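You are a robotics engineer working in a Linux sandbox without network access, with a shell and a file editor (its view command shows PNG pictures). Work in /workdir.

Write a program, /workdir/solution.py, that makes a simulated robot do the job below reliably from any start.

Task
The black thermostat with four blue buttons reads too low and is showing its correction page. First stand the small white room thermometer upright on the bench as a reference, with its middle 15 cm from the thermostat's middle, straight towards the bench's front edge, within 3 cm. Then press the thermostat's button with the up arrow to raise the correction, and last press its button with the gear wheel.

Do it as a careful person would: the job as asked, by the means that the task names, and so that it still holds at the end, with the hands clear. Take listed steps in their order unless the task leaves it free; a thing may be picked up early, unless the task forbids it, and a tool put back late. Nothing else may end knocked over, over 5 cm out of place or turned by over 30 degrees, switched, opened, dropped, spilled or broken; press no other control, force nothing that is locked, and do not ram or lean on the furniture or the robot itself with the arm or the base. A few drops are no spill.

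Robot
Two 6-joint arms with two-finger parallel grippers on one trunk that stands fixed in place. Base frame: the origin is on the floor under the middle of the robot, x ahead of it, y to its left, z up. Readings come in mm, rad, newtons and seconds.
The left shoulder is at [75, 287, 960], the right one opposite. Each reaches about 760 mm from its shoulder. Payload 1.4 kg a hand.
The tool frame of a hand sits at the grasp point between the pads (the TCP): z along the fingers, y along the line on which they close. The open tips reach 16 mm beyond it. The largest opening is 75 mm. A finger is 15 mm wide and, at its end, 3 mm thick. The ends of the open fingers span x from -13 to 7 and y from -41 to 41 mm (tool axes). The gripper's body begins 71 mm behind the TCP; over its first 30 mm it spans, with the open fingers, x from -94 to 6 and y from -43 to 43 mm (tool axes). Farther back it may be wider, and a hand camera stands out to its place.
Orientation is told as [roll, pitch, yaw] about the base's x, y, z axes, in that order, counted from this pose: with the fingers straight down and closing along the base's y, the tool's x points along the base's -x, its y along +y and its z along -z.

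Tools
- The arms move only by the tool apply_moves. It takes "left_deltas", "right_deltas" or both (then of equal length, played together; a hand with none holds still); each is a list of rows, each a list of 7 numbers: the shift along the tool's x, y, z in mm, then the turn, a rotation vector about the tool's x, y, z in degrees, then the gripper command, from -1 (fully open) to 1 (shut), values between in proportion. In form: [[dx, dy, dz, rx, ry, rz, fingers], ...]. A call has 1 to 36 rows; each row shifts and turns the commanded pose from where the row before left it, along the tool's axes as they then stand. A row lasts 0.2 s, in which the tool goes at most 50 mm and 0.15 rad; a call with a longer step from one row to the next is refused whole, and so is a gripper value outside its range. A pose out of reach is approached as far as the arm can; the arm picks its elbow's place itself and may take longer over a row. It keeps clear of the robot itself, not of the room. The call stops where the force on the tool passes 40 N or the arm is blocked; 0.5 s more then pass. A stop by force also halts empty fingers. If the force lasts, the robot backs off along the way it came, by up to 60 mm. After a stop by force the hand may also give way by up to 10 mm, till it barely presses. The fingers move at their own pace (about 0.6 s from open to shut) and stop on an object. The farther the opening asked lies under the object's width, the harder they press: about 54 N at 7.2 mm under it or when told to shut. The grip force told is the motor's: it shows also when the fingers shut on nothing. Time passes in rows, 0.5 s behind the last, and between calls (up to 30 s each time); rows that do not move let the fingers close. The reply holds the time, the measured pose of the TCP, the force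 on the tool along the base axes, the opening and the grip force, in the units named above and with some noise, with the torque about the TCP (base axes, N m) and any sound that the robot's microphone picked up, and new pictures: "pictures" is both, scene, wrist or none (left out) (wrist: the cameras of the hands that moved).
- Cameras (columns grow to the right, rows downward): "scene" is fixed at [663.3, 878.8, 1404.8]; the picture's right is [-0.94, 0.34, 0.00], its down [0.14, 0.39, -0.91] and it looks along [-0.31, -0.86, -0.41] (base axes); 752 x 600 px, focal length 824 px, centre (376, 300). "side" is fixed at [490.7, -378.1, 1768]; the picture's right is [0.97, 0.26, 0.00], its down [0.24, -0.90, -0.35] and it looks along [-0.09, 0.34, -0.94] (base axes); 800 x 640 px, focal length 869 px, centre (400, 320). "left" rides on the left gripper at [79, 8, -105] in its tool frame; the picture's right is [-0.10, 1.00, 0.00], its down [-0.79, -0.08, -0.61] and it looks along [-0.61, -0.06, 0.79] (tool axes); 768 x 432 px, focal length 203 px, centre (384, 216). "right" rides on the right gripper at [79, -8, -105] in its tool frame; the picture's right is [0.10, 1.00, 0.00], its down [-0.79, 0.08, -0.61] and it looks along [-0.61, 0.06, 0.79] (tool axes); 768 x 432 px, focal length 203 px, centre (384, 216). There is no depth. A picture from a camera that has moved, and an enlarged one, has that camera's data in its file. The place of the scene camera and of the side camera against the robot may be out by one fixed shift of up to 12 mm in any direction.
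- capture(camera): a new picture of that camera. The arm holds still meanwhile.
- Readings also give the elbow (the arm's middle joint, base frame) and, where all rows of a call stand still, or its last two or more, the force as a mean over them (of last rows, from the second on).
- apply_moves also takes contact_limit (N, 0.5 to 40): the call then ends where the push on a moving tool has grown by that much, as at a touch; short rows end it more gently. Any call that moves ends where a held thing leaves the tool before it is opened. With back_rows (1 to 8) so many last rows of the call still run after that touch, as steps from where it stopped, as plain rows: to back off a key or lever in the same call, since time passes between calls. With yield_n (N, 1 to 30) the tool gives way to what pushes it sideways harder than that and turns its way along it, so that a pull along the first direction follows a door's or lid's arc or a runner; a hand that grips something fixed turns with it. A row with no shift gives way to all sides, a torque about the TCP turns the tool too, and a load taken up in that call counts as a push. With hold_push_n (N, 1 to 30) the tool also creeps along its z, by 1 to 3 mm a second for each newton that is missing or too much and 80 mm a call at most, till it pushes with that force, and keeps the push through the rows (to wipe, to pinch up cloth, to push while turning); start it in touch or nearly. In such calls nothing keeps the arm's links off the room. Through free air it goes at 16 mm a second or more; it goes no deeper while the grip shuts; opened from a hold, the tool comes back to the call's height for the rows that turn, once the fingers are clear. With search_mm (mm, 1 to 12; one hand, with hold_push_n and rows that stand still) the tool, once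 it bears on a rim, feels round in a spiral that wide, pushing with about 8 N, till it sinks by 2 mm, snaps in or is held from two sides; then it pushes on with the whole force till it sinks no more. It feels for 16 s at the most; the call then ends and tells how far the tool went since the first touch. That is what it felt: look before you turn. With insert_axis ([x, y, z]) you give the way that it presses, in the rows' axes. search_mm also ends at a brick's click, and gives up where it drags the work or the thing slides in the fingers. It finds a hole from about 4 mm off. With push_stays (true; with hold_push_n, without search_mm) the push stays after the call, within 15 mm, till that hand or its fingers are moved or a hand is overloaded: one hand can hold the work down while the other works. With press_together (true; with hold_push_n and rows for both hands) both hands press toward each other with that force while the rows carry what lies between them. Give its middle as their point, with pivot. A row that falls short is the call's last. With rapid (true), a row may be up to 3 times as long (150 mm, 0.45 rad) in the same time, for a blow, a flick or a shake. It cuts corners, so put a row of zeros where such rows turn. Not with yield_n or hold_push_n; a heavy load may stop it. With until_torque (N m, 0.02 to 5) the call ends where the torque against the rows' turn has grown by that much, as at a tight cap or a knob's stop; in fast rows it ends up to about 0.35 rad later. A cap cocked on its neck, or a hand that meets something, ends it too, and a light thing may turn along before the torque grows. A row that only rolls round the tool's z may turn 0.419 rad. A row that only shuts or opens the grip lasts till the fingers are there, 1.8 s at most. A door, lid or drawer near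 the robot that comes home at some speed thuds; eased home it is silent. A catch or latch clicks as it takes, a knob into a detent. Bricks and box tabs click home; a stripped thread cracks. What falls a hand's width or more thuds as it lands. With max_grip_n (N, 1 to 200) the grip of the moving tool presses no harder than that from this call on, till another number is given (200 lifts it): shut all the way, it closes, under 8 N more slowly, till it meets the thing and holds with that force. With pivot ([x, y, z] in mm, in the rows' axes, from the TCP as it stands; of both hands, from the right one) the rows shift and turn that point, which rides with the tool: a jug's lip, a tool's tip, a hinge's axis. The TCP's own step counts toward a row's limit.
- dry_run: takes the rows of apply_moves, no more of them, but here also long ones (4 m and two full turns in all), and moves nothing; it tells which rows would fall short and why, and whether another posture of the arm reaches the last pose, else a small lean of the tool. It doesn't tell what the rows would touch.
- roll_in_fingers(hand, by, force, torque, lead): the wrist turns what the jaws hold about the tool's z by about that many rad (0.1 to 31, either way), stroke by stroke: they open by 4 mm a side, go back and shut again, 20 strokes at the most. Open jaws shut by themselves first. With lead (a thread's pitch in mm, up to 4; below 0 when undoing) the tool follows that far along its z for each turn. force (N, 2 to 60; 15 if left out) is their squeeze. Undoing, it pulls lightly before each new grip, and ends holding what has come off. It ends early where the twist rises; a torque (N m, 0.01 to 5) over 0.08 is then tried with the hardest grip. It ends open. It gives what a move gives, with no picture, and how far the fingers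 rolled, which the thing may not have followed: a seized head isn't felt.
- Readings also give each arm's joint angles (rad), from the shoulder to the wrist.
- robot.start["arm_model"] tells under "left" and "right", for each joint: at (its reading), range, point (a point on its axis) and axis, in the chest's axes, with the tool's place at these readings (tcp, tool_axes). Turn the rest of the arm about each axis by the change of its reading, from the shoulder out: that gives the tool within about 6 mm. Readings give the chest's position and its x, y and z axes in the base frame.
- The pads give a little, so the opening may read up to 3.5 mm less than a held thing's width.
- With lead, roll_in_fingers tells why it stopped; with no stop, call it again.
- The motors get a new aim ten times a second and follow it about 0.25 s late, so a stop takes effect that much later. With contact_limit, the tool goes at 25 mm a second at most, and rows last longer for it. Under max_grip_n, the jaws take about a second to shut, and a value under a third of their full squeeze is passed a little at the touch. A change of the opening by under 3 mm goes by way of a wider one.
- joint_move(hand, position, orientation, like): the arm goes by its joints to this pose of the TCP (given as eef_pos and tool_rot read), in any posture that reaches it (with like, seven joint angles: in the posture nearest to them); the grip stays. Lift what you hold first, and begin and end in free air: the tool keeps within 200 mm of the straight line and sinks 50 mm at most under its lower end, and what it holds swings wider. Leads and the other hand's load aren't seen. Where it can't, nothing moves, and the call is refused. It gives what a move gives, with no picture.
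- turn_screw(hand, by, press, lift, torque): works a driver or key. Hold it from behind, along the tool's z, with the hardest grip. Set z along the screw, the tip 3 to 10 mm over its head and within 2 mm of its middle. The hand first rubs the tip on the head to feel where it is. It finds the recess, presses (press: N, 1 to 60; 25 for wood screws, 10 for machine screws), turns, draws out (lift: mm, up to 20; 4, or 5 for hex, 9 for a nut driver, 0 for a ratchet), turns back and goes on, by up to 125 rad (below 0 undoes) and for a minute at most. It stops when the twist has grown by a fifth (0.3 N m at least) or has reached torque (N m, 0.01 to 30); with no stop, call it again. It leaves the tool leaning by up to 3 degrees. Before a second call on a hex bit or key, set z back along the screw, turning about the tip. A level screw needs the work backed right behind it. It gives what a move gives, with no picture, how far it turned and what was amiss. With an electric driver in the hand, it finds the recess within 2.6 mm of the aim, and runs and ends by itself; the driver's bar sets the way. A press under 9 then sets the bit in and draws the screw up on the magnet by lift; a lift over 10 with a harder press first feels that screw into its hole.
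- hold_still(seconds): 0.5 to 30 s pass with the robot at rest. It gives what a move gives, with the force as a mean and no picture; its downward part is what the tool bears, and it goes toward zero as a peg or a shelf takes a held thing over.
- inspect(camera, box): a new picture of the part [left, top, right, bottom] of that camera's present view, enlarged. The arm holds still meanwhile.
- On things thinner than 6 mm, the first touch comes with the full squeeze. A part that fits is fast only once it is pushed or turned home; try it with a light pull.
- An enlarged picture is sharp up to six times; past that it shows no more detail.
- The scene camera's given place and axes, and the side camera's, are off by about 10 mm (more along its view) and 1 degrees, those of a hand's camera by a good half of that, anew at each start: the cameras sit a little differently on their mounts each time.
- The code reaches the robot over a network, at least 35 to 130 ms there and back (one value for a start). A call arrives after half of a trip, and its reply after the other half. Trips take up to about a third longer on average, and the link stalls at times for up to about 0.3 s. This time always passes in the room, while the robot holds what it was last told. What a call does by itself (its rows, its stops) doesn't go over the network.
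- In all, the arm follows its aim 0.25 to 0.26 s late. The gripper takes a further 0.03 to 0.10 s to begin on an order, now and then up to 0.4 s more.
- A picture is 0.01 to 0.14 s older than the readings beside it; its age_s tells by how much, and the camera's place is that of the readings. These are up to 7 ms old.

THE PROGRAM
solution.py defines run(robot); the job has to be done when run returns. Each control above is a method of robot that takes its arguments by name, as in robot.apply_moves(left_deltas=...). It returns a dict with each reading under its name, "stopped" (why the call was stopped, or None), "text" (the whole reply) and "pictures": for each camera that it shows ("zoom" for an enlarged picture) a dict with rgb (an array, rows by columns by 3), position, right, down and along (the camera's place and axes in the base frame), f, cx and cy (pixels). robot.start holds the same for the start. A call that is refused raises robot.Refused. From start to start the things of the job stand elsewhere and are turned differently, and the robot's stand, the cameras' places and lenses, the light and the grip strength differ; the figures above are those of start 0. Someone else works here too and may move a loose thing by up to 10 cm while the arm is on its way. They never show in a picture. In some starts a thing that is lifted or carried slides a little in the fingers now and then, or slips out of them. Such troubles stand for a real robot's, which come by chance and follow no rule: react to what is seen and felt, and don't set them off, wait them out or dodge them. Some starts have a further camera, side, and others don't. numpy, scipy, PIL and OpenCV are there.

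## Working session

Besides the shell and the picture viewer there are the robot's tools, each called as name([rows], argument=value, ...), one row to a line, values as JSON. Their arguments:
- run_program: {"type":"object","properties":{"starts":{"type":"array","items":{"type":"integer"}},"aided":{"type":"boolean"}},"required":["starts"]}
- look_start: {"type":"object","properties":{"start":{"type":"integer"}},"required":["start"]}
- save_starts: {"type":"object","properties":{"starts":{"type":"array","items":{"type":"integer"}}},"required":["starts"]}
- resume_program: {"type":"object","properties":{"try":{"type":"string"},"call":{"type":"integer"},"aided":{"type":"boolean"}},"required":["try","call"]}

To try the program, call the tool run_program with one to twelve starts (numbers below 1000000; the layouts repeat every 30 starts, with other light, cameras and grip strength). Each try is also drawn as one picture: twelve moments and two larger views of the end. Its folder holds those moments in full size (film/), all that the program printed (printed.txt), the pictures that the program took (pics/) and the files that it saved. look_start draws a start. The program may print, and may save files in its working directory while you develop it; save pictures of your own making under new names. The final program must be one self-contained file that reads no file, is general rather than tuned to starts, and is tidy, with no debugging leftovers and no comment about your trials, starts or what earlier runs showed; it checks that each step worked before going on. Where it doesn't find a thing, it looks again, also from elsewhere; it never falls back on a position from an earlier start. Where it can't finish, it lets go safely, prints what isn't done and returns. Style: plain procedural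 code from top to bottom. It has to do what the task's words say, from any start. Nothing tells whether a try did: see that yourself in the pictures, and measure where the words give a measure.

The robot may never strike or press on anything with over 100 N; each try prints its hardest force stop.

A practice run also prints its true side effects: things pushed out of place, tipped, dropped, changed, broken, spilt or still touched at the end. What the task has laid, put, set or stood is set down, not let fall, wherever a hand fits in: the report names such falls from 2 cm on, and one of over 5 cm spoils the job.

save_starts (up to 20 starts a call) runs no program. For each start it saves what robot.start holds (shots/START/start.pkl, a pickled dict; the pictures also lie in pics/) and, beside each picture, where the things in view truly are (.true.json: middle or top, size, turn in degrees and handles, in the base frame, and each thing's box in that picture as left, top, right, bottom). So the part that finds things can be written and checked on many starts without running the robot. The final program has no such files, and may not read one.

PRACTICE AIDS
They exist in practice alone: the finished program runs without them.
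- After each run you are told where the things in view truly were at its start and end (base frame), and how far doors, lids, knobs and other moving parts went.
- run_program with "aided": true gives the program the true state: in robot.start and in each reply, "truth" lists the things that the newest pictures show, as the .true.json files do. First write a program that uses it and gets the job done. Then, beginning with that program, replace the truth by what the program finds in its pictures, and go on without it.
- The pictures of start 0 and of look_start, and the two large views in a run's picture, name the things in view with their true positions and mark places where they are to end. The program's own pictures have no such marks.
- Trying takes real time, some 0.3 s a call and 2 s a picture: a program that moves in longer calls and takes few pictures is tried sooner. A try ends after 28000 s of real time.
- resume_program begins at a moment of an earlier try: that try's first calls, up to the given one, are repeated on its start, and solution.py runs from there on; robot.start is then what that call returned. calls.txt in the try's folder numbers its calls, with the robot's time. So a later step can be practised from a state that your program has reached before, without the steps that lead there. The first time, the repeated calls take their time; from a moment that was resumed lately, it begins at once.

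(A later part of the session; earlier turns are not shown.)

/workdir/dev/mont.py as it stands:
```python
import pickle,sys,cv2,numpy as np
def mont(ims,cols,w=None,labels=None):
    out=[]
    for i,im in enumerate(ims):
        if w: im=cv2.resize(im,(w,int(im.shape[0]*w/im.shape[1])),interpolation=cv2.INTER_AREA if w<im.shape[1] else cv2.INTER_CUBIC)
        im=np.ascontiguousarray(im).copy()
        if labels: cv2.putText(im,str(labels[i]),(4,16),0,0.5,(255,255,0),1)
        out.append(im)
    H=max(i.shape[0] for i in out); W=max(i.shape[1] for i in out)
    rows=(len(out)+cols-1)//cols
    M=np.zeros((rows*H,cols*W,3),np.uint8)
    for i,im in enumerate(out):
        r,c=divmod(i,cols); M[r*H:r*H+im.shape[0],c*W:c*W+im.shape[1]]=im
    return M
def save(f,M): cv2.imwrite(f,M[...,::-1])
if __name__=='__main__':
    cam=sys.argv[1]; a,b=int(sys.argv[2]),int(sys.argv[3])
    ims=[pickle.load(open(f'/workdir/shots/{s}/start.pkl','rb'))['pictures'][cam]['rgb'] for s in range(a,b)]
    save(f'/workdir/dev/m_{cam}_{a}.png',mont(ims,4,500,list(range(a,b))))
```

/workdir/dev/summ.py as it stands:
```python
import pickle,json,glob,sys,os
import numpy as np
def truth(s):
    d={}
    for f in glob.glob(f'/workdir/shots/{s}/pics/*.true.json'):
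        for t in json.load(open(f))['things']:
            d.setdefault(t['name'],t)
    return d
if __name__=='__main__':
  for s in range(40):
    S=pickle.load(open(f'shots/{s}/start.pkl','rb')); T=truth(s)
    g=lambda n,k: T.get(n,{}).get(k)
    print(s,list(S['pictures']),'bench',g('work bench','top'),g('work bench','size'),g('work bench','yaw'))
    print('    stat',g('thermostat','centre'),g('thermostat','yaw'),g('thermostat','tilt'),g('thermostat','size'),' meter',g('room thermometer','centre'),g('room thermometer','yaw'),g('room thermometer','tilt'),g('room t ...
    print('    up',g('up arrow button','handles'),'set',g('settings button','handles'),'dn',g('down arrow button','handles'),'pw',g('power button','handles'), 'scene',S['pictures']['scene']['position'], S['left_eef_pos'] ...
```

View /workdir/dev/m_scene_0.png

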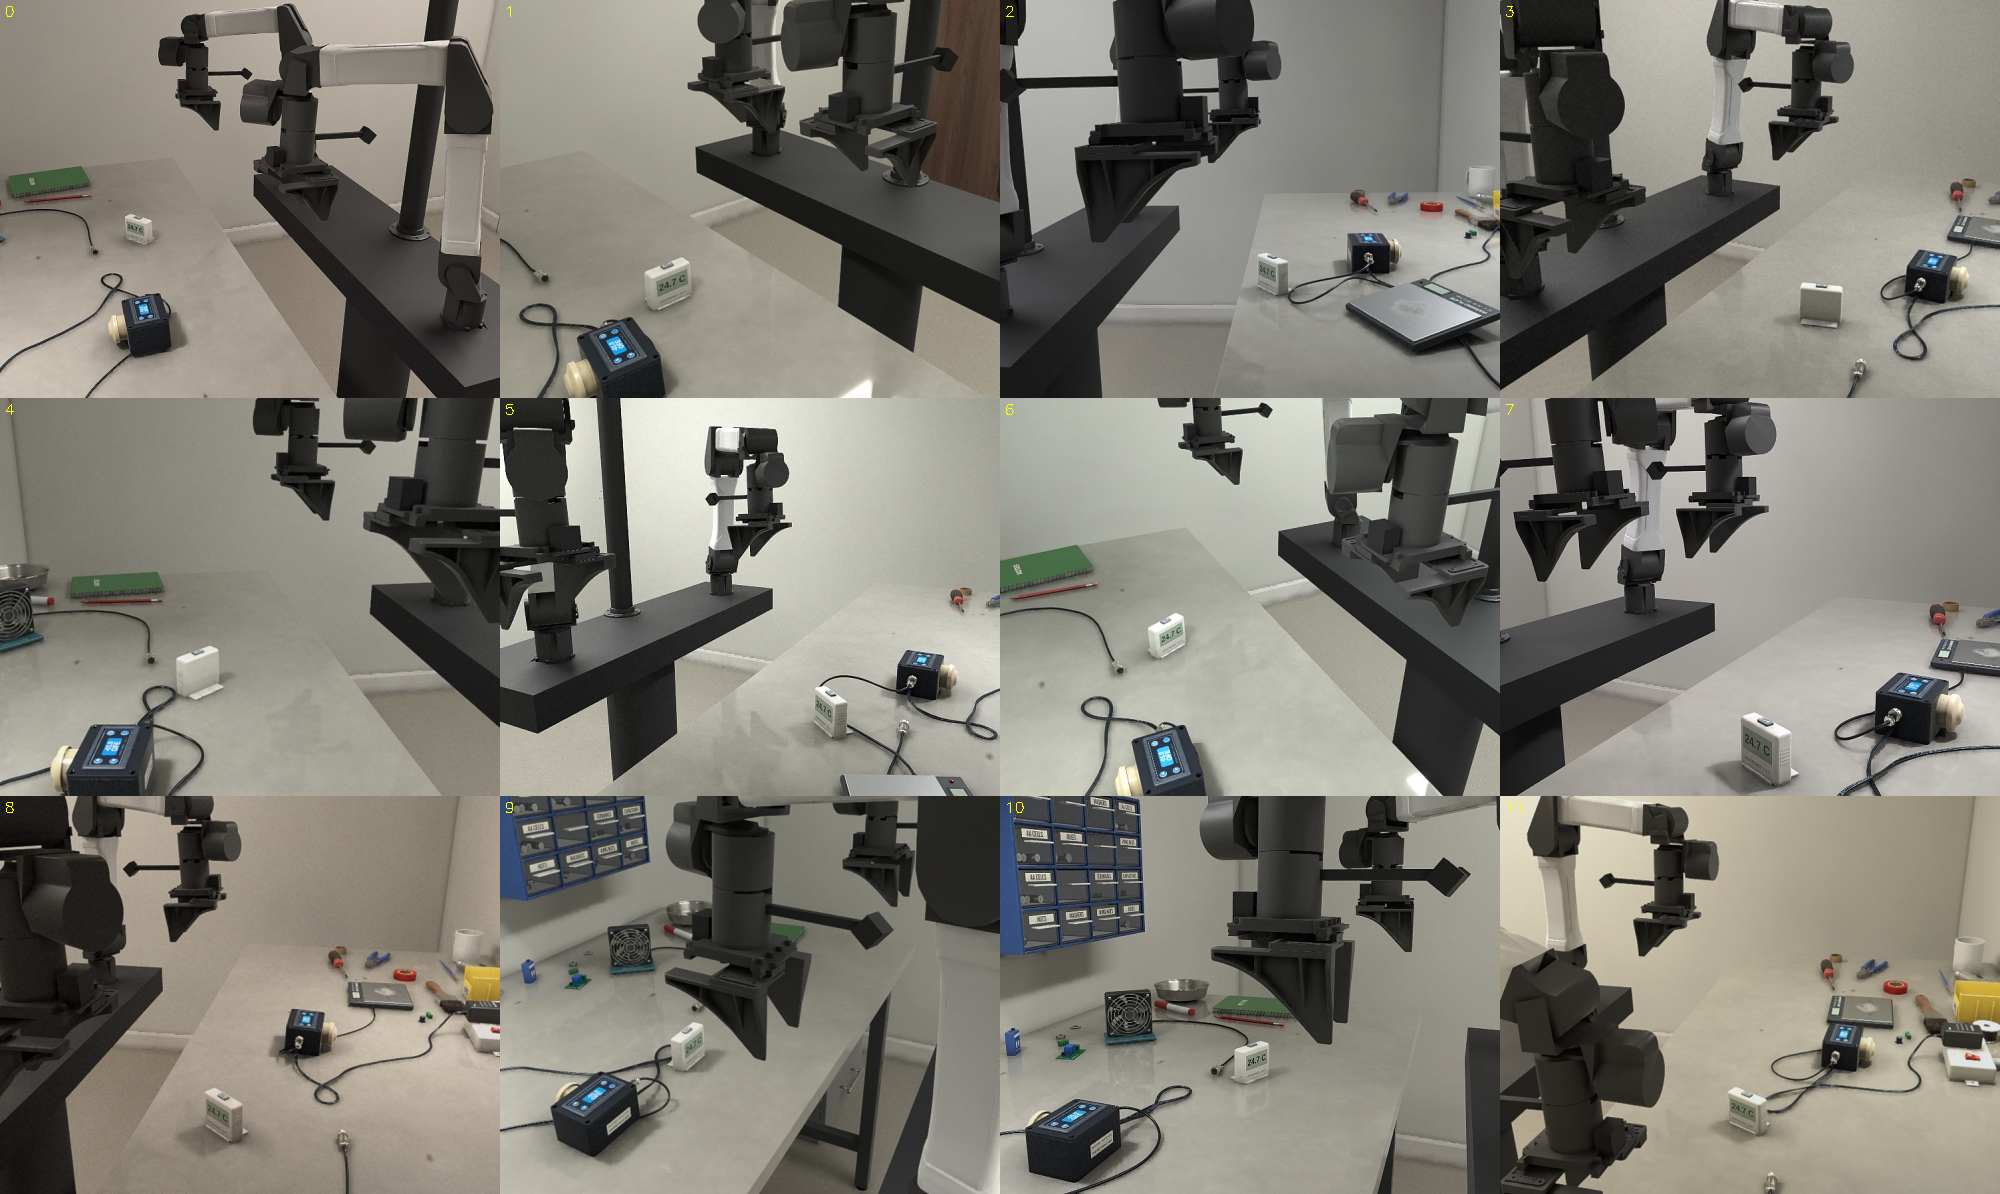

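View /workdir/dev/m_side_0.png

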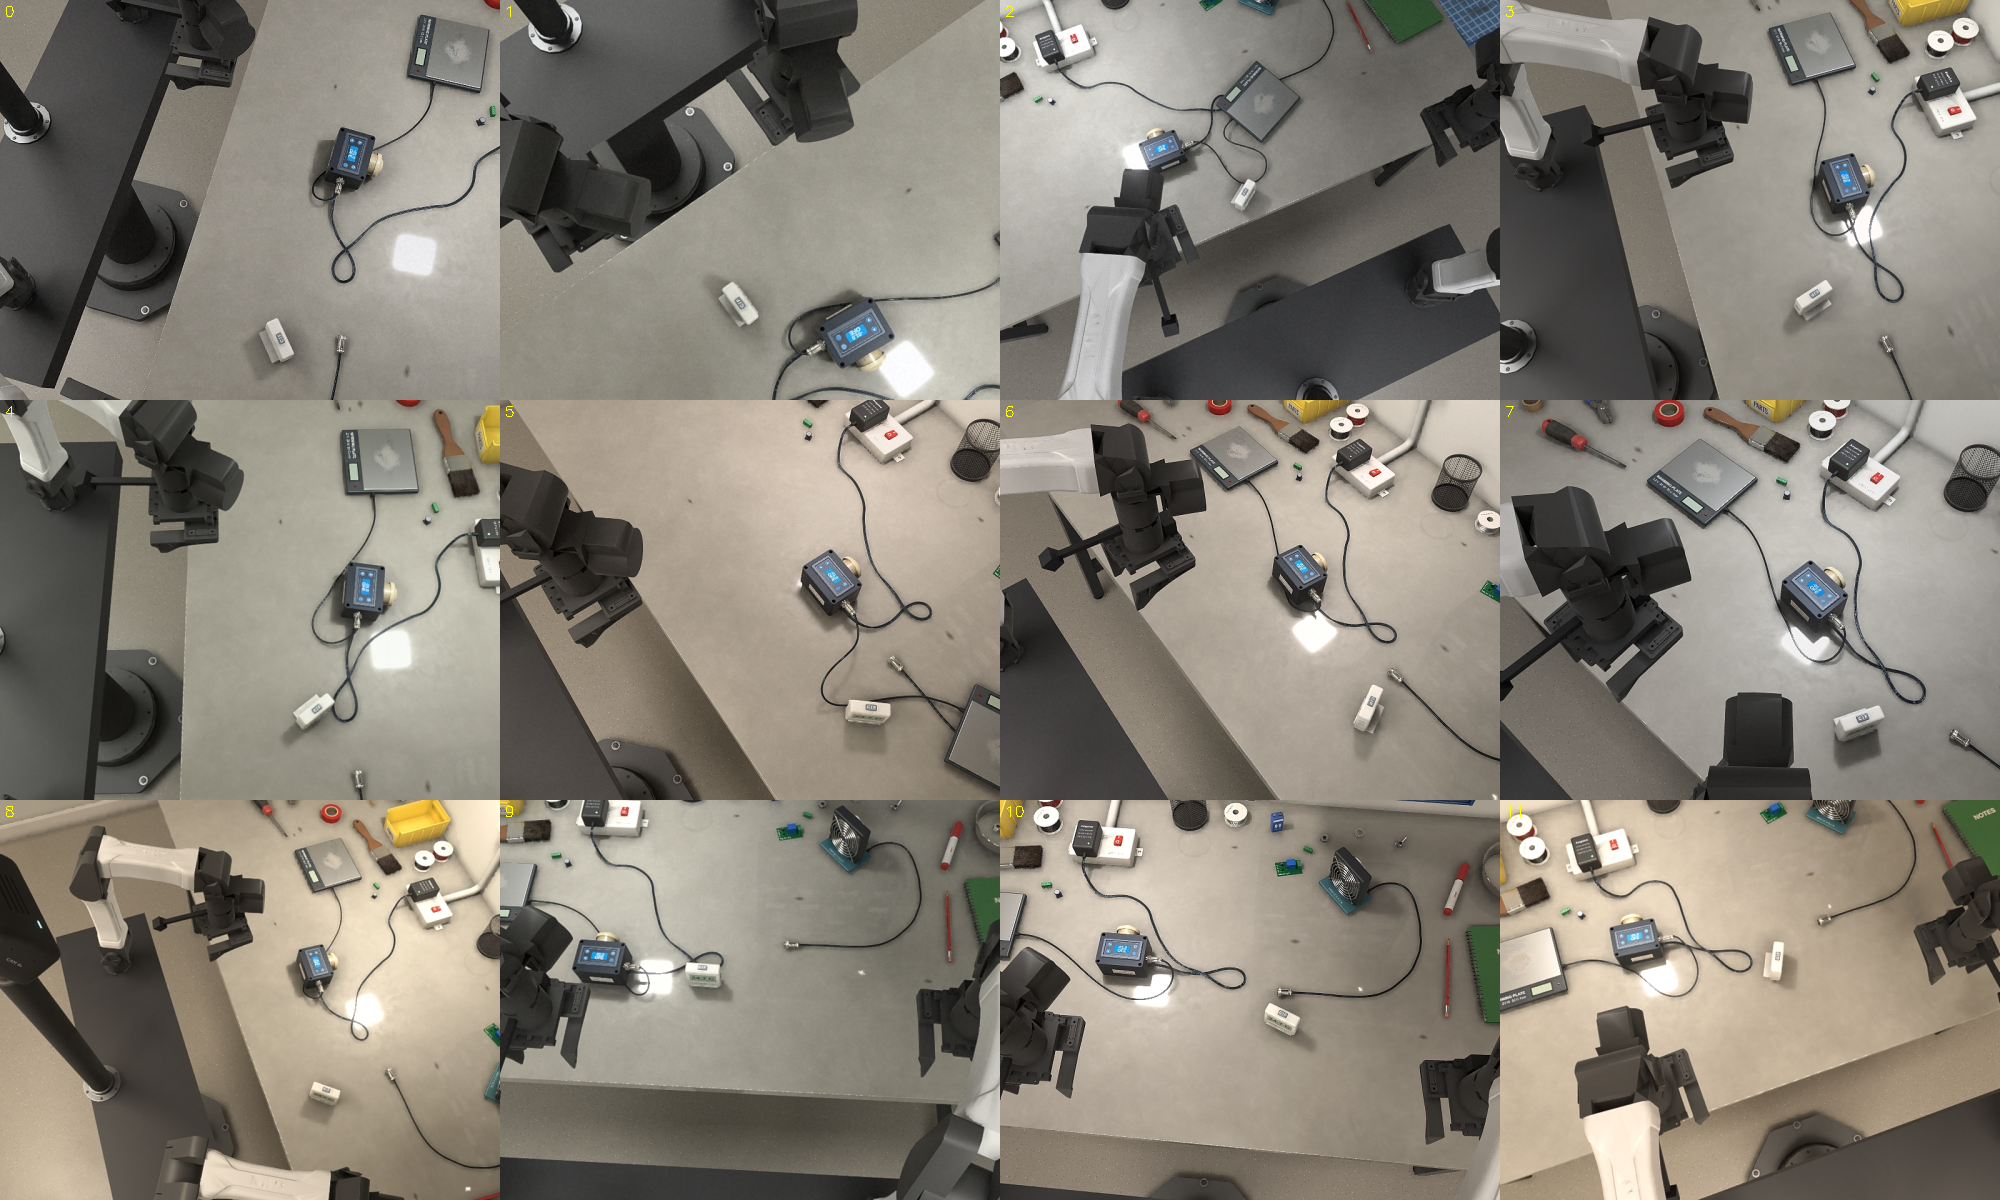

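View /workdir/dev/m_left_0.png

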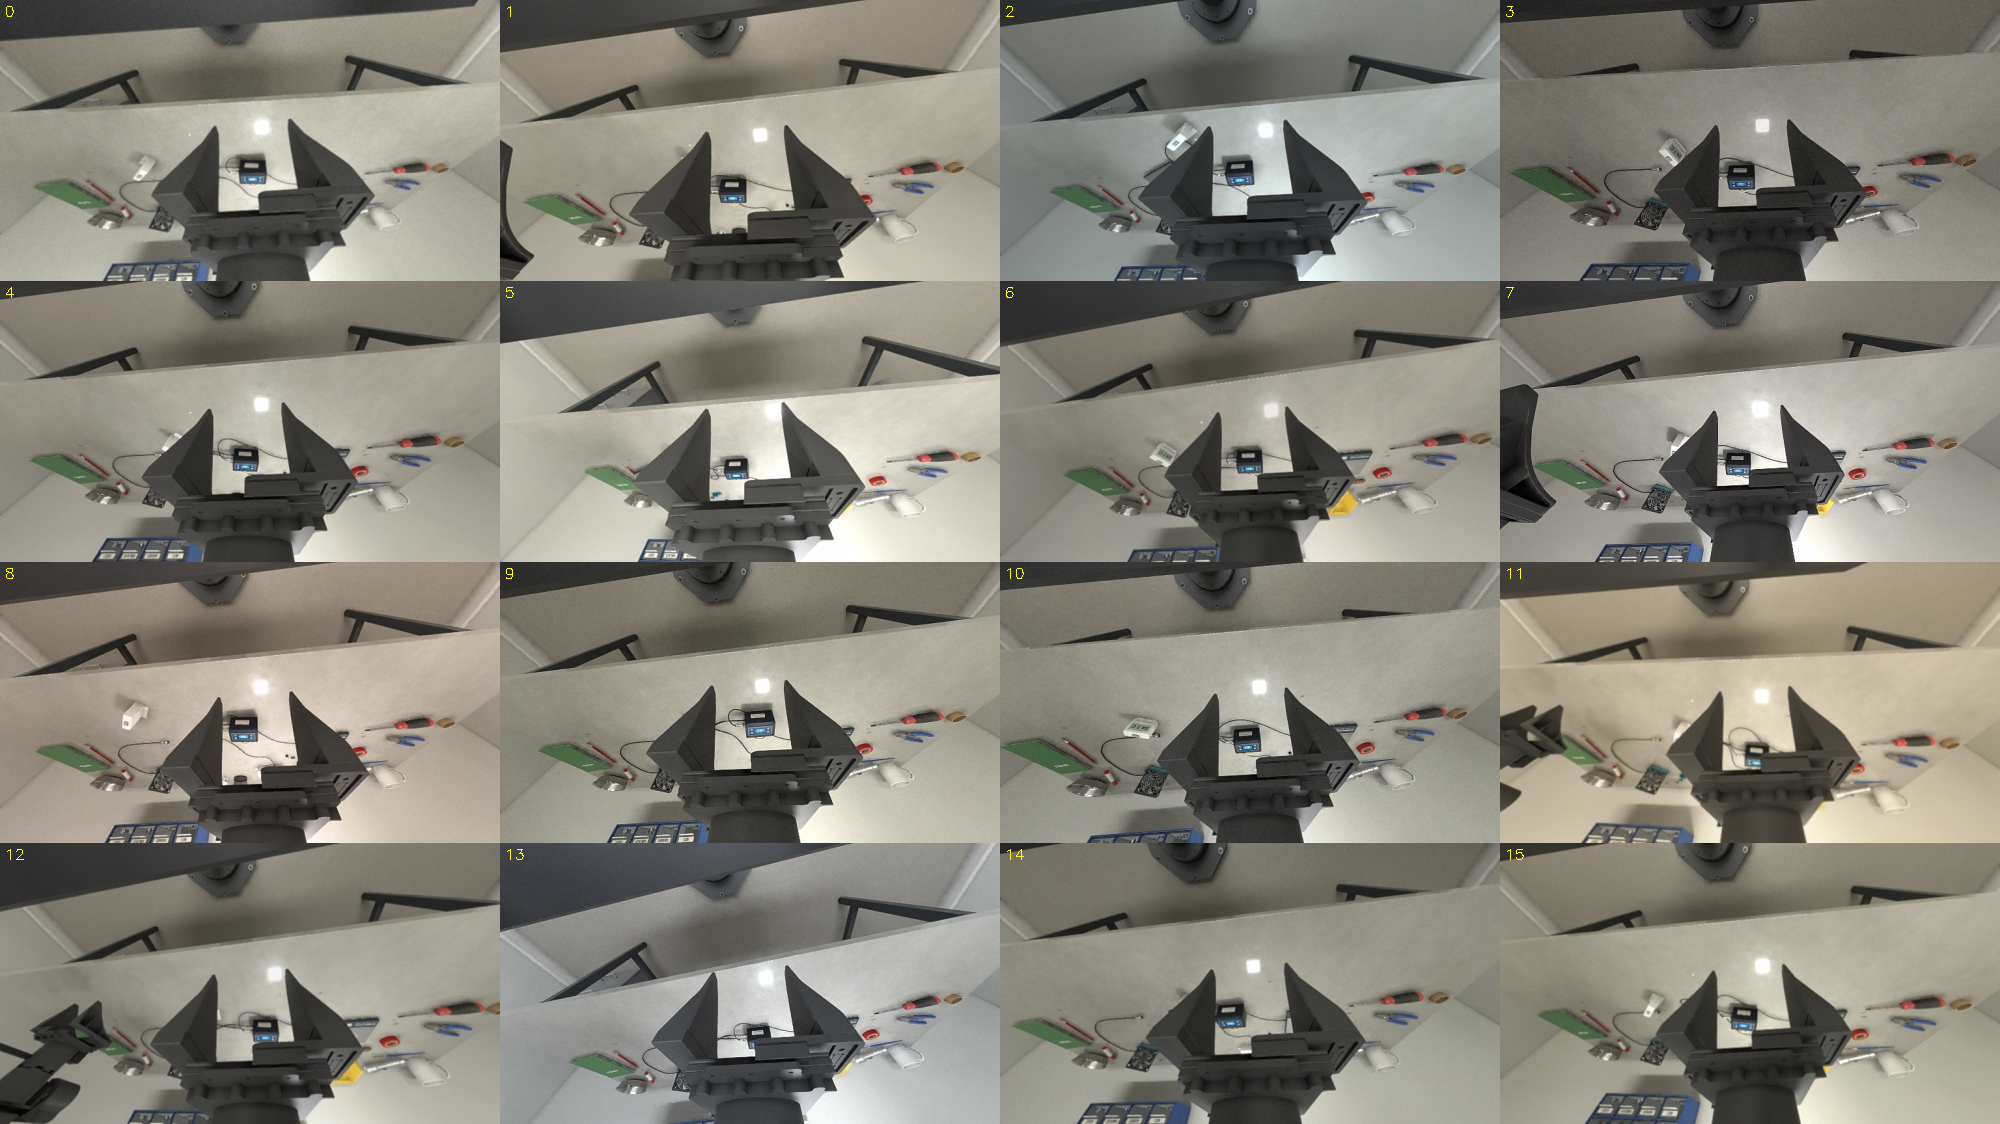

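```bash
cd /workdir; cat > solution.py <<'E'
import numpy as np, os, sys, pickle
from scipy.spatial.transform import Rotation as Rot
R0=np.diag([-1.,1,-1])
def pose(r,h): return np.array(r[h+'_eef_pos']), Rot.from_euler('xyz',r[h+'_tool_rot']).as_matrix()@R0
def proj(c,p):
    d=np.array(p)-c['position']; z=d@c['along']
    return np.array([c['cx']+c['f']*(d@c['right'])/z,c['cy']+c['f']*(d@c['down'])/z])
def rows(p,R,p2,R2,g,step=30):
    rv=Rot.from_matrix(R.T@R2).as_rotvec()
    n=int(max(1,np.ceil(np.linalg.norm(p2-p)/step),np.ceil(np.linalg.norm(rv)/0.12)))
    out=[]
    for i in range(n):
        Ri=R@Rot.from_rotvec(rv*i/n).as_matrix()
        out.append([*(Ri.T@(p2-p)/n),*np.degrees(rv/n),g])
    return [[float(x) for x in r] for r in out]
def zoom(robot,cam,c,p,half):
    u=proj(c,p); H,W=c['rgb'].shape[:2]
    b=[int(u[0]-half*W/H),int(u[1]-half),int(u[0]+half*W/H),int(u[1]+half)]
    r=robot.inspect(camera=cam,box=b); z=r['pictures']['zoom']
    print(cam,b,{k:(v.shape if k=='rgb' else v) for k,v in z.items()})
def run(robot):
    print(os.getcwd(), os.path.exists('/workdir/dev/summ.py'), os.listdir('.'))
    S=robot.start
    print(S.keys())
    T={t['name']:t for t in S['truth']} if isinstance(S['truth'],list) else S['truth']
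    st=np.array(T['thermostat']['centre']); me=np.array(T['room thermometer']['centre'])
    for cam in ('side','scene'):
        zoom(robot,cam,S['pictures'][cam],st+[0,0,25],53)
        zoom(robot,cam,S['pictures'][cam],me,53)
    p,R=pose(S,'left')
    tgt=st+[0,0,100]
    r=robot.apply_moves(left_deltas=rows(p,R,tgt,R0,-1),pictures='wrist'); print(tgt,r['text']); print(r.keys())
    for i in range(2):
        r=robot.apply_moves(left_deltas=[[0,0,0,0,0,0,-1]]*2); print(r['text'])
    c=robot.capture(camera='left')['pictures']['left']
    zoom(robot,'left',c,st+[0,0,25],60)
    r=robot.apply_moves(left_deltas=[[0,0,0,0,0,0,1]]*2,pictures='both'); print(r['text'])
    p,R=pose(r,'left')
    zoom(robot,'left',r['pictures']['left'],p+R@[0,0,16],36)
    zoom(robot,'scene',r['pictures']['scene'],p,50)
    for d in [(1,0,0)]*5+[(-1,0,0)]*5+[(0,1,0)]*5+[(0,-1,0)]*5+[(0,0,1)]*5+[(0,0,-1)]*5:
        r=robot.apply_moves(left_deltas=[[*(2*x for x in d),0,0,0,1]]); print(d,r['t'],r['left_eef_pos'],r['left_tool_rot'],r['left_contact_force'])
E
```

```text
(no output)
```

run_program(starts=[0], aided=true)

```text
start 0: the program ran to its end; ended at 28 s after 42 calls; force stops 0; side effects: none; picture: runs/003_start0/film.png
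truly, at the start (base frame, mm): room thermometer middle [506.0, -264.0, 829.0], turned 129.0 degrees; work bench top [700.0, 50.0, 800.0], turned -90.0 degrees; up arrow button middle [569.0, 124.0, 859.0], slid to -0.0 (shut 0.0, open 1.0); settings button middle [567.0, 73.0, 857.0], slid to -0.0 (shut 0.0, open 1.0); down arrow button middle [553.0, 125.0, 860.0], slid to -0.0 (shut 0.0, open 1.0); power button middle [552.0, 73.0, 857.0], slid to -0.0 (shut 0.0, open 1.0); unit button middle [511.0, -260.0, 858.0], slid to -0.0 (shut 0.0, open 2.0); heater lock ring middle [551.0, 50.0, 834.0], turned to 0.0 degrees (shut 0.0, open 360.0); heater plug middle [551.0, 39.0, 833.0], turned 126.0 degrees; thermostat middle [558.0, 101.0, 832.0], turned -92.0 degrees; sensor housing middle [600.0, 101.0, 831.0], slid to 0.0 (shut 0.0, open 0.0); sensor cap middle [614.0, 101.0, 830.0], turned -92.0 degrees; heater lead middle [600.0, 147.0, 806.0]
truly, at the end (base frame, mm): room thermometer middle [506.0, -264.0, 829.0], turned 129.0 degrees; work bench top [700.0, 50.0, 800.0], turned -90.0 degrees; up arrow button middle [569.0, 124.0, 859.0], slid to -0.0 (shut 0.0, open 1.0); settings button middle [567.0, 73.0, 857.0], slid to -0.0 (shut 0.0, open 1.0); down arrow button middle [553.0, 125.0, 860.0], slid to -0.0 (shut 0.0, open 1.0); power button middle [552.0, 73.0, 857.0], slid to -0.0 (shut 0.0, open 1.0); thermostat middle [558.0, 101.0, 832.0], turned -92.0 degrees; heater lock ring middle [551.0, 50.0, 834.0], turned to 0.0 degrees (shut 0.0, open 360.0); heater plug middle [551.0, 39.0, 833.0], turned 126.0 degrees; sensor housing middle [600.0, 101.0, 831.0], slid to 0.0 (shut 0.0, open 0.0); sensor cap middle [614.0, 101.0, 830.0], turned -92.0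 degrees; heater lead middle [600.0, 147.0, 806.0]; supply lead middle [674.0, 27.0, 807.0]; unit button middle [511.0, -260.0, 858.0], slid to -0.0 (shut 0.0, open 2.0); fan lock ring middle [615.0, -225.0, 808.0], turned to 360.0 degrees (shut 0.0, open 360.0); fan plug middle [616.0, -236.0, 807.0], turned 11.0 degrees
truly, parts that move: up arrow button slides from 0 (shut) to 1 (open) mm: -0 at the start, -0 to -0 on the way, -0 at the end; settings button slides from 0 (shut) to 1 (open) mm: -0 at the start, -0 to -0 on the way, -0 at the end; down arrow button slides from 0 (shut) to 1 (open) mm: -0 at the start, -0 to -0 on the way, -0 at the end; power button slides from 0 (shut) to 1 (open) mm: -0 at the start, -0 to -0 on the way, -0 at the end; unit button slides from 0 (shut) to 2 (open) mm: -0 at the start, -0 to -0 on the way, -0 at the end; heater lock ring turns from 0 (shut) to 360 (open) degrees: 0 at the start, 0 to 0 on the way, 0 at the end; sensor housing slides from 0 (shut) to 0 (open) mm: 0 at the start, 0 to 0 on the way, 0 at the end; output socket slides from 0 (shut) to 0 (open) mm: 0 at the start, 0 to 0 on the way, 0 at the end
ray([ 0.1392,  0.389 , -0.9107]), 'along': array([-0.3068, -0.8574, -0.4132]), 'f': 4945.5, 'cx': 487.0, 'cy': 0.0, 'age_s': 0.102, 'rgb': (600, 752, 3)}
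(1, 0, 0) 6.4 [407.5, 105.6, 973.1] [0.0, -0.006, -0.002] [1.4, -1.7, 1.9]
(1, 0, 0) 7.2 [405.1, 106.0, 969.5] [0.005, 0.005, -0.004] [6.3, -3.3, 2.4]
(1, 0, 0) 7.9 [404.0, 106.1, 968.3] [0.005, 0.007, -0.004] [9.7, -3.8, 3.0]
(1, 0, 0) 8.7 [402.4, 106.3, 969.4] [0.005, 0.005, -0.005] [5.8, -2.4, 1.4]
(1, 0, 0) 9.4 [399.5, 106.6, 969.3] [0.005, 0.005, -0.005] [6.1, -3.3, 1.9]
(-1, 0, 0) 10.2 [399.8, 106.6, 969.1] [0.005, 0.005, -0.005] [1.8, -0.4, -0.1]
(-1, 0, 0) 10.9 [401.8, 106.6, 971.1] [0.002, -0.001, -0.003] [-3.9, 2.0, -2.4]
(-1, 0, 0) 11.7 [404.1, 105.7, 974.8] [-0.003, -0.012, -0.004] [-5.2, 2.6, -1.8]
(-1, 0, 0) 12.5 [405.6, 105.4, 973.8] [-0.003, -0.01, -0.002] [-5.4, 2.6, -2.8]
(-1, 0, 0) 13.2 [406.9, 104.4, 973.9] [-0.002, -0.009, -0.002] [-9.3, 5.4, -4.0]
(0, 1, 0) 14.0 [407.3, 105.5, 974.1] [-0.002, -0.01, -0.002] [-3.3, 1.2, -0.8]
(0, 1, 0) 14.7 [408.6, 107.5, 973.9] [-0.002, -0.01, -0.002] [-1.6, -0.2, 0.4]
(0, 1, 0) 15.5 [409.0, 109.7, 973.6] [-0.002, -0.009, -0.002] [0.5, -0.3, 0.3]
(0, 1, 0) 16.2 [408.2, 112.1, 971.2] [0.003, 0.0, 0.0] [1.5, -1.5, 0.7]
(0, 1, 0) 17.0 [408.2, 114.2, 970.2] [0.005, 0.003, 0.0] [5.9, -3.3, 2.4]
(0, -1, 0) 17.8 [408.0, 113.5, 970.0] [0.005, 0.003, -0.002] [-1.6, -0.5, -1.5]
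(0, -1, 0) 18.5 [407.4, 112.6, 970.2] [0.005, 0.004, -0.004] [-1.8, 0.9, -1.8]
(0, -1, 0) 19.3 [408.4, 111.1, 971.9] [0.002, -0.002, -0.004] [-2.9, 2.8, -1.9]
(0, -1, 0) 20.0 [407.9, 109.3, 972.5] [0.002, -0.004, -0.004] [-5.7, 2.8, -3.6]
(0, -1, 0) 20.8 [407.5, 107.4, 972.9] [0.0, -0.007, -0.005] [-5.2, 2.3, -2.4]
(0, 0, 1) 21.5 [408.1, 107.0, 972.7] [-0.002, -0.009, -0.003] [-0.3, 1.5, 0.0]
(0, 0, 1) 22.3 [408.3, 106.4, 971.9] [-0.003, -0.011, -0.003] [2.4, 0.3, 2.1]
(0, 0, 1) 23.0 [408.2, 106.3, 968.2] [-0.002, -0.007, -0.004] [0.3, 0.8, 0.8]
(0, 0, 1) 23.8 [407.9, 106.2, 965.9] [0.0, -0.007, -0.004] [-3.2, 1.2, 0.1]
(0, 0, 1) 24.6 [408.5, 106.3, 964.8] [0.0, -0.007, -0.004] [1.9, -0.8, 1.5]
(0, 0, -1) 25.3 [407.9, 106.4, 964.8] [0.0, -0.003, -0.004] [-2.3, 1.0, -0.9]
(0, 0, -1) 26.1 [407.9, 106.4, 966.0] [0.0, -0.005, -0.004] [-4.2, 1.8, -1.9]
(0, 0, -1) 26.8 [408.3, 106.1, 968.6] [-0.002, -0.007, -0.003] [-5.1, 2.8, -2.6]
(0, 0, -1) 27.6 [408.4, 105.8, 971.7] [-0.002, -0.009, -0.003] [-6.5, 3.8, -2.8]
(0, 0, -1) 28.3 [407.6, 106.3, 973.6] [-0.002, -0.007, -0.003] [-5.4, 3.1, -2.5]
```

```bash
cd /workdir; ls runs runs/003_start0 runs/003_start0/pics; head -c 5000 runs/003_start0/printed.txt | grep -v "^right_\|chest"; head -20 runs/003_start0/calls.txt | cut -c1-200
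```

```text
runs:
003_start0

runs/003_start0:
calls.txt
film
film.png
pics
printed.txt
solution.py

runs/003_start0/pics:
000_left.json
000_left.png
000_right.json
000_right.png
000_scene.json
000_scene.png
000_side.json
000_side.png
001_zoom.json
001_zoom.png
002_zoom.json
002_zoom.png
003_zoom.json
003_zoom.png
004_zoom.json
004_zoom.png
005_left.json
005_left.png
008_left.json
008_left.png
009_zoom.json
009_zoom.png
010_left.json
010_left.png
010_scene.json
010_scene.png
011_zoom.json
011_zoom.png
012_zoom.json
012_zoom.png
/workdir/runs/003_start0 True ['.link', 'solution.py', 'printed.txt', 'pics']
side [496, 185, 628, 291] {'position': array([ 490.7, -378.1, 1768. ]), 'right': array([0.9659, 0.2588, 0.    ]), 'down': array([ 0.242 , -0.9035, -0.3537]), 'along': array([-0.0915,  0.3417, -0.9353]), 'f': 5246.3, 'cx': -578.1, 'cy': 815.1, 'age_s': 0.106, 'rgb': (640, 800, 3)}
side [375, 487, 508, 593] {'position': array([ 490.7, -378.1, 1768. ]), 'right': array([0.9659, 0.2588, 0.    ]), 'down': array([ 0.242 , -0.9035, -0.3537]), 'along': array([-0.0915,  0.3417, -0.9353]), 'f': 5226.6, 'cx': 150.4, 'cy': -1003.3, 'age_s': 0.109, 'rgb': (640, 800, 3)}
scene [164, 408, 297, 514] {'position': array([ 663.3,  878.8, 1404.8]), 'right': array([-0.9415,  0.3369,  0.    ]), 'down': array([ 0.1392,  0.389 , -0.9107]), 'along': array([-0.3068, -0.8574, -0.4132]), 'f': 4660.4, 'cx': 1198.7, 'cy': -610.3, 'age_s': 0.106, 'rgb': (600, 752, 3)}
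scene [155, 284, 288, 390] {'position': array([ 663.3,  878.8, 1404.8]), 'right': array([-0.9415,  0.3369,  0.    ]), 'down': array([ 0.1392,  0.389 , -0.9107]), 'along': array([-0.3068, -0.8574, -0.4132]), 'f': 4660.4, 'cx': 1249.6, 'cy': 90.8, 'age_s': 0.099, 'rgb': (600, 752, 3)}
[558. 101. 932.] t: 2.1
left_eef_pos: [408.4, 105.6, 975.7]
left_tool_rot: [0.002, -0.01, -0.001]
left_contact_force: [-8.8, 4.0, -3.9]
left_ft_torque: [-0.01, -0.05, 0.04]
left_width: 74.9
left_grasp_force: 0.0
left_joint angles: [0.463, 0.696, 0.0, 0.899, 1.538, 1.578, 0.461]
left_elbow: [229.0, 215.1, 1163.1]
left hand out of reach, approached as far as the arm can: row 6 (row 6: joint 4 at its end (1 is at the shoulder); short by 10.0 mm and 0.0 rad)
left joints allow a turn about the tool's z of: [0.175, -1.571]
t: 3.0
left_eef_pos: [408.5, 105.5, 975.7]
left_tool_rot: [0.002, -0.012, -0.001]
left_contact_force: [-5.1, 2.2, -3.1]
left_mean force: [-6.02, 2.56, -2.41]
left_ft_torque: [0.0, -0.03, 0.03]
left_width: 74.9
left_grasp_force: 0.2
left_joint angles: [0.463, 0.696, 0.0, 0.899, 1.536, 1.578, 0.461]
left_elbow: [229.0, 215.1, 1163.1]
left joints allow a turn about the tool's z of: [0.175, -1.571]
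t: 4.0
left_eef_pos: [408.6, 105.5, 975.7]
left_tool_rot: [0.002, -0.012, -0.001]
left_contact_force: [-5.1, 2.6, -2.8]
left_mean force: [-6.19, 2.37, -2.49]
left_ft_torque: [-0.01, -0.02, 0.07]
left_width: 74.9
left_grasp_force: 0.1
left_joint angles: [0.463, 0.696, 0.0, 0.899, 1.536, 1.578, 0.461]
left_elbow: [229.0, 215.1, 1163.1]
left joints allow a turn about the tool's z of: [0.175, -1.571]
left [283, 182, 497, 302] {'position': array([ 327.9,  113.2, 1080.2]), 'right': array([0.1001, 0.995 , 0.0028]), 'down': array([ 0.7791, -0.08  ,  0.6219]), 'along': array([ 0.619 , -0.06  , -0.7831]), 'f': 730.1, 'cx': 362.5, 'cy': 122.7, 'age_s': 0.101, 'rgb': (432, 768, 3)}
t: 5.5
left_eef_pos: [4
1 0.1 s inspect
2 0.2 s inspect
3 0.2 s inspect
4 0.3 s inspect
5 2.1 s apply_moves
6 3.0 s apply_moves
7 4.0 s apply_moves
8 4.0 s capture
9 4.1 s inspect
10 5.5 s apply_moves
11 5.6 s inspect
12 5.6 s inspect
13 6.4 s apply_moves
14 7.2 s apply_moves
15 7.9 s apply_moves
16 8.7 s apply_moves
17 9.4 s apply_moves
18 10.2 s apply_moves
19 10.9 s apply_moves
20 11.7 s apply_moves
```

```bash
cd /workdir; cat > dev/mp.py <<'E'
import sys,cv2,numpy as np
sys.path.insert(0,'/workdir/dev')
from mont import *
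# usage: mp.py out cols width files...
out,cols,w=sys.argv[1],int(sys.argv[2]),int(sys.argv[3])
fs=sys.argv[4:]
save(out,mont([cv2.imread(f)[...,::-1] for f in fs],cols,w,['/'.join(f.split('/')[-3::2])[:-4] for f in fs]))
E
cd runs/003_start0/pics; python3 /workdir/dev/mp.py /workdir/dev/v.png 2 800 00[1-4]_zoom.png 011_zoom.png 012_zoom.png
```

```text
(no output)
```

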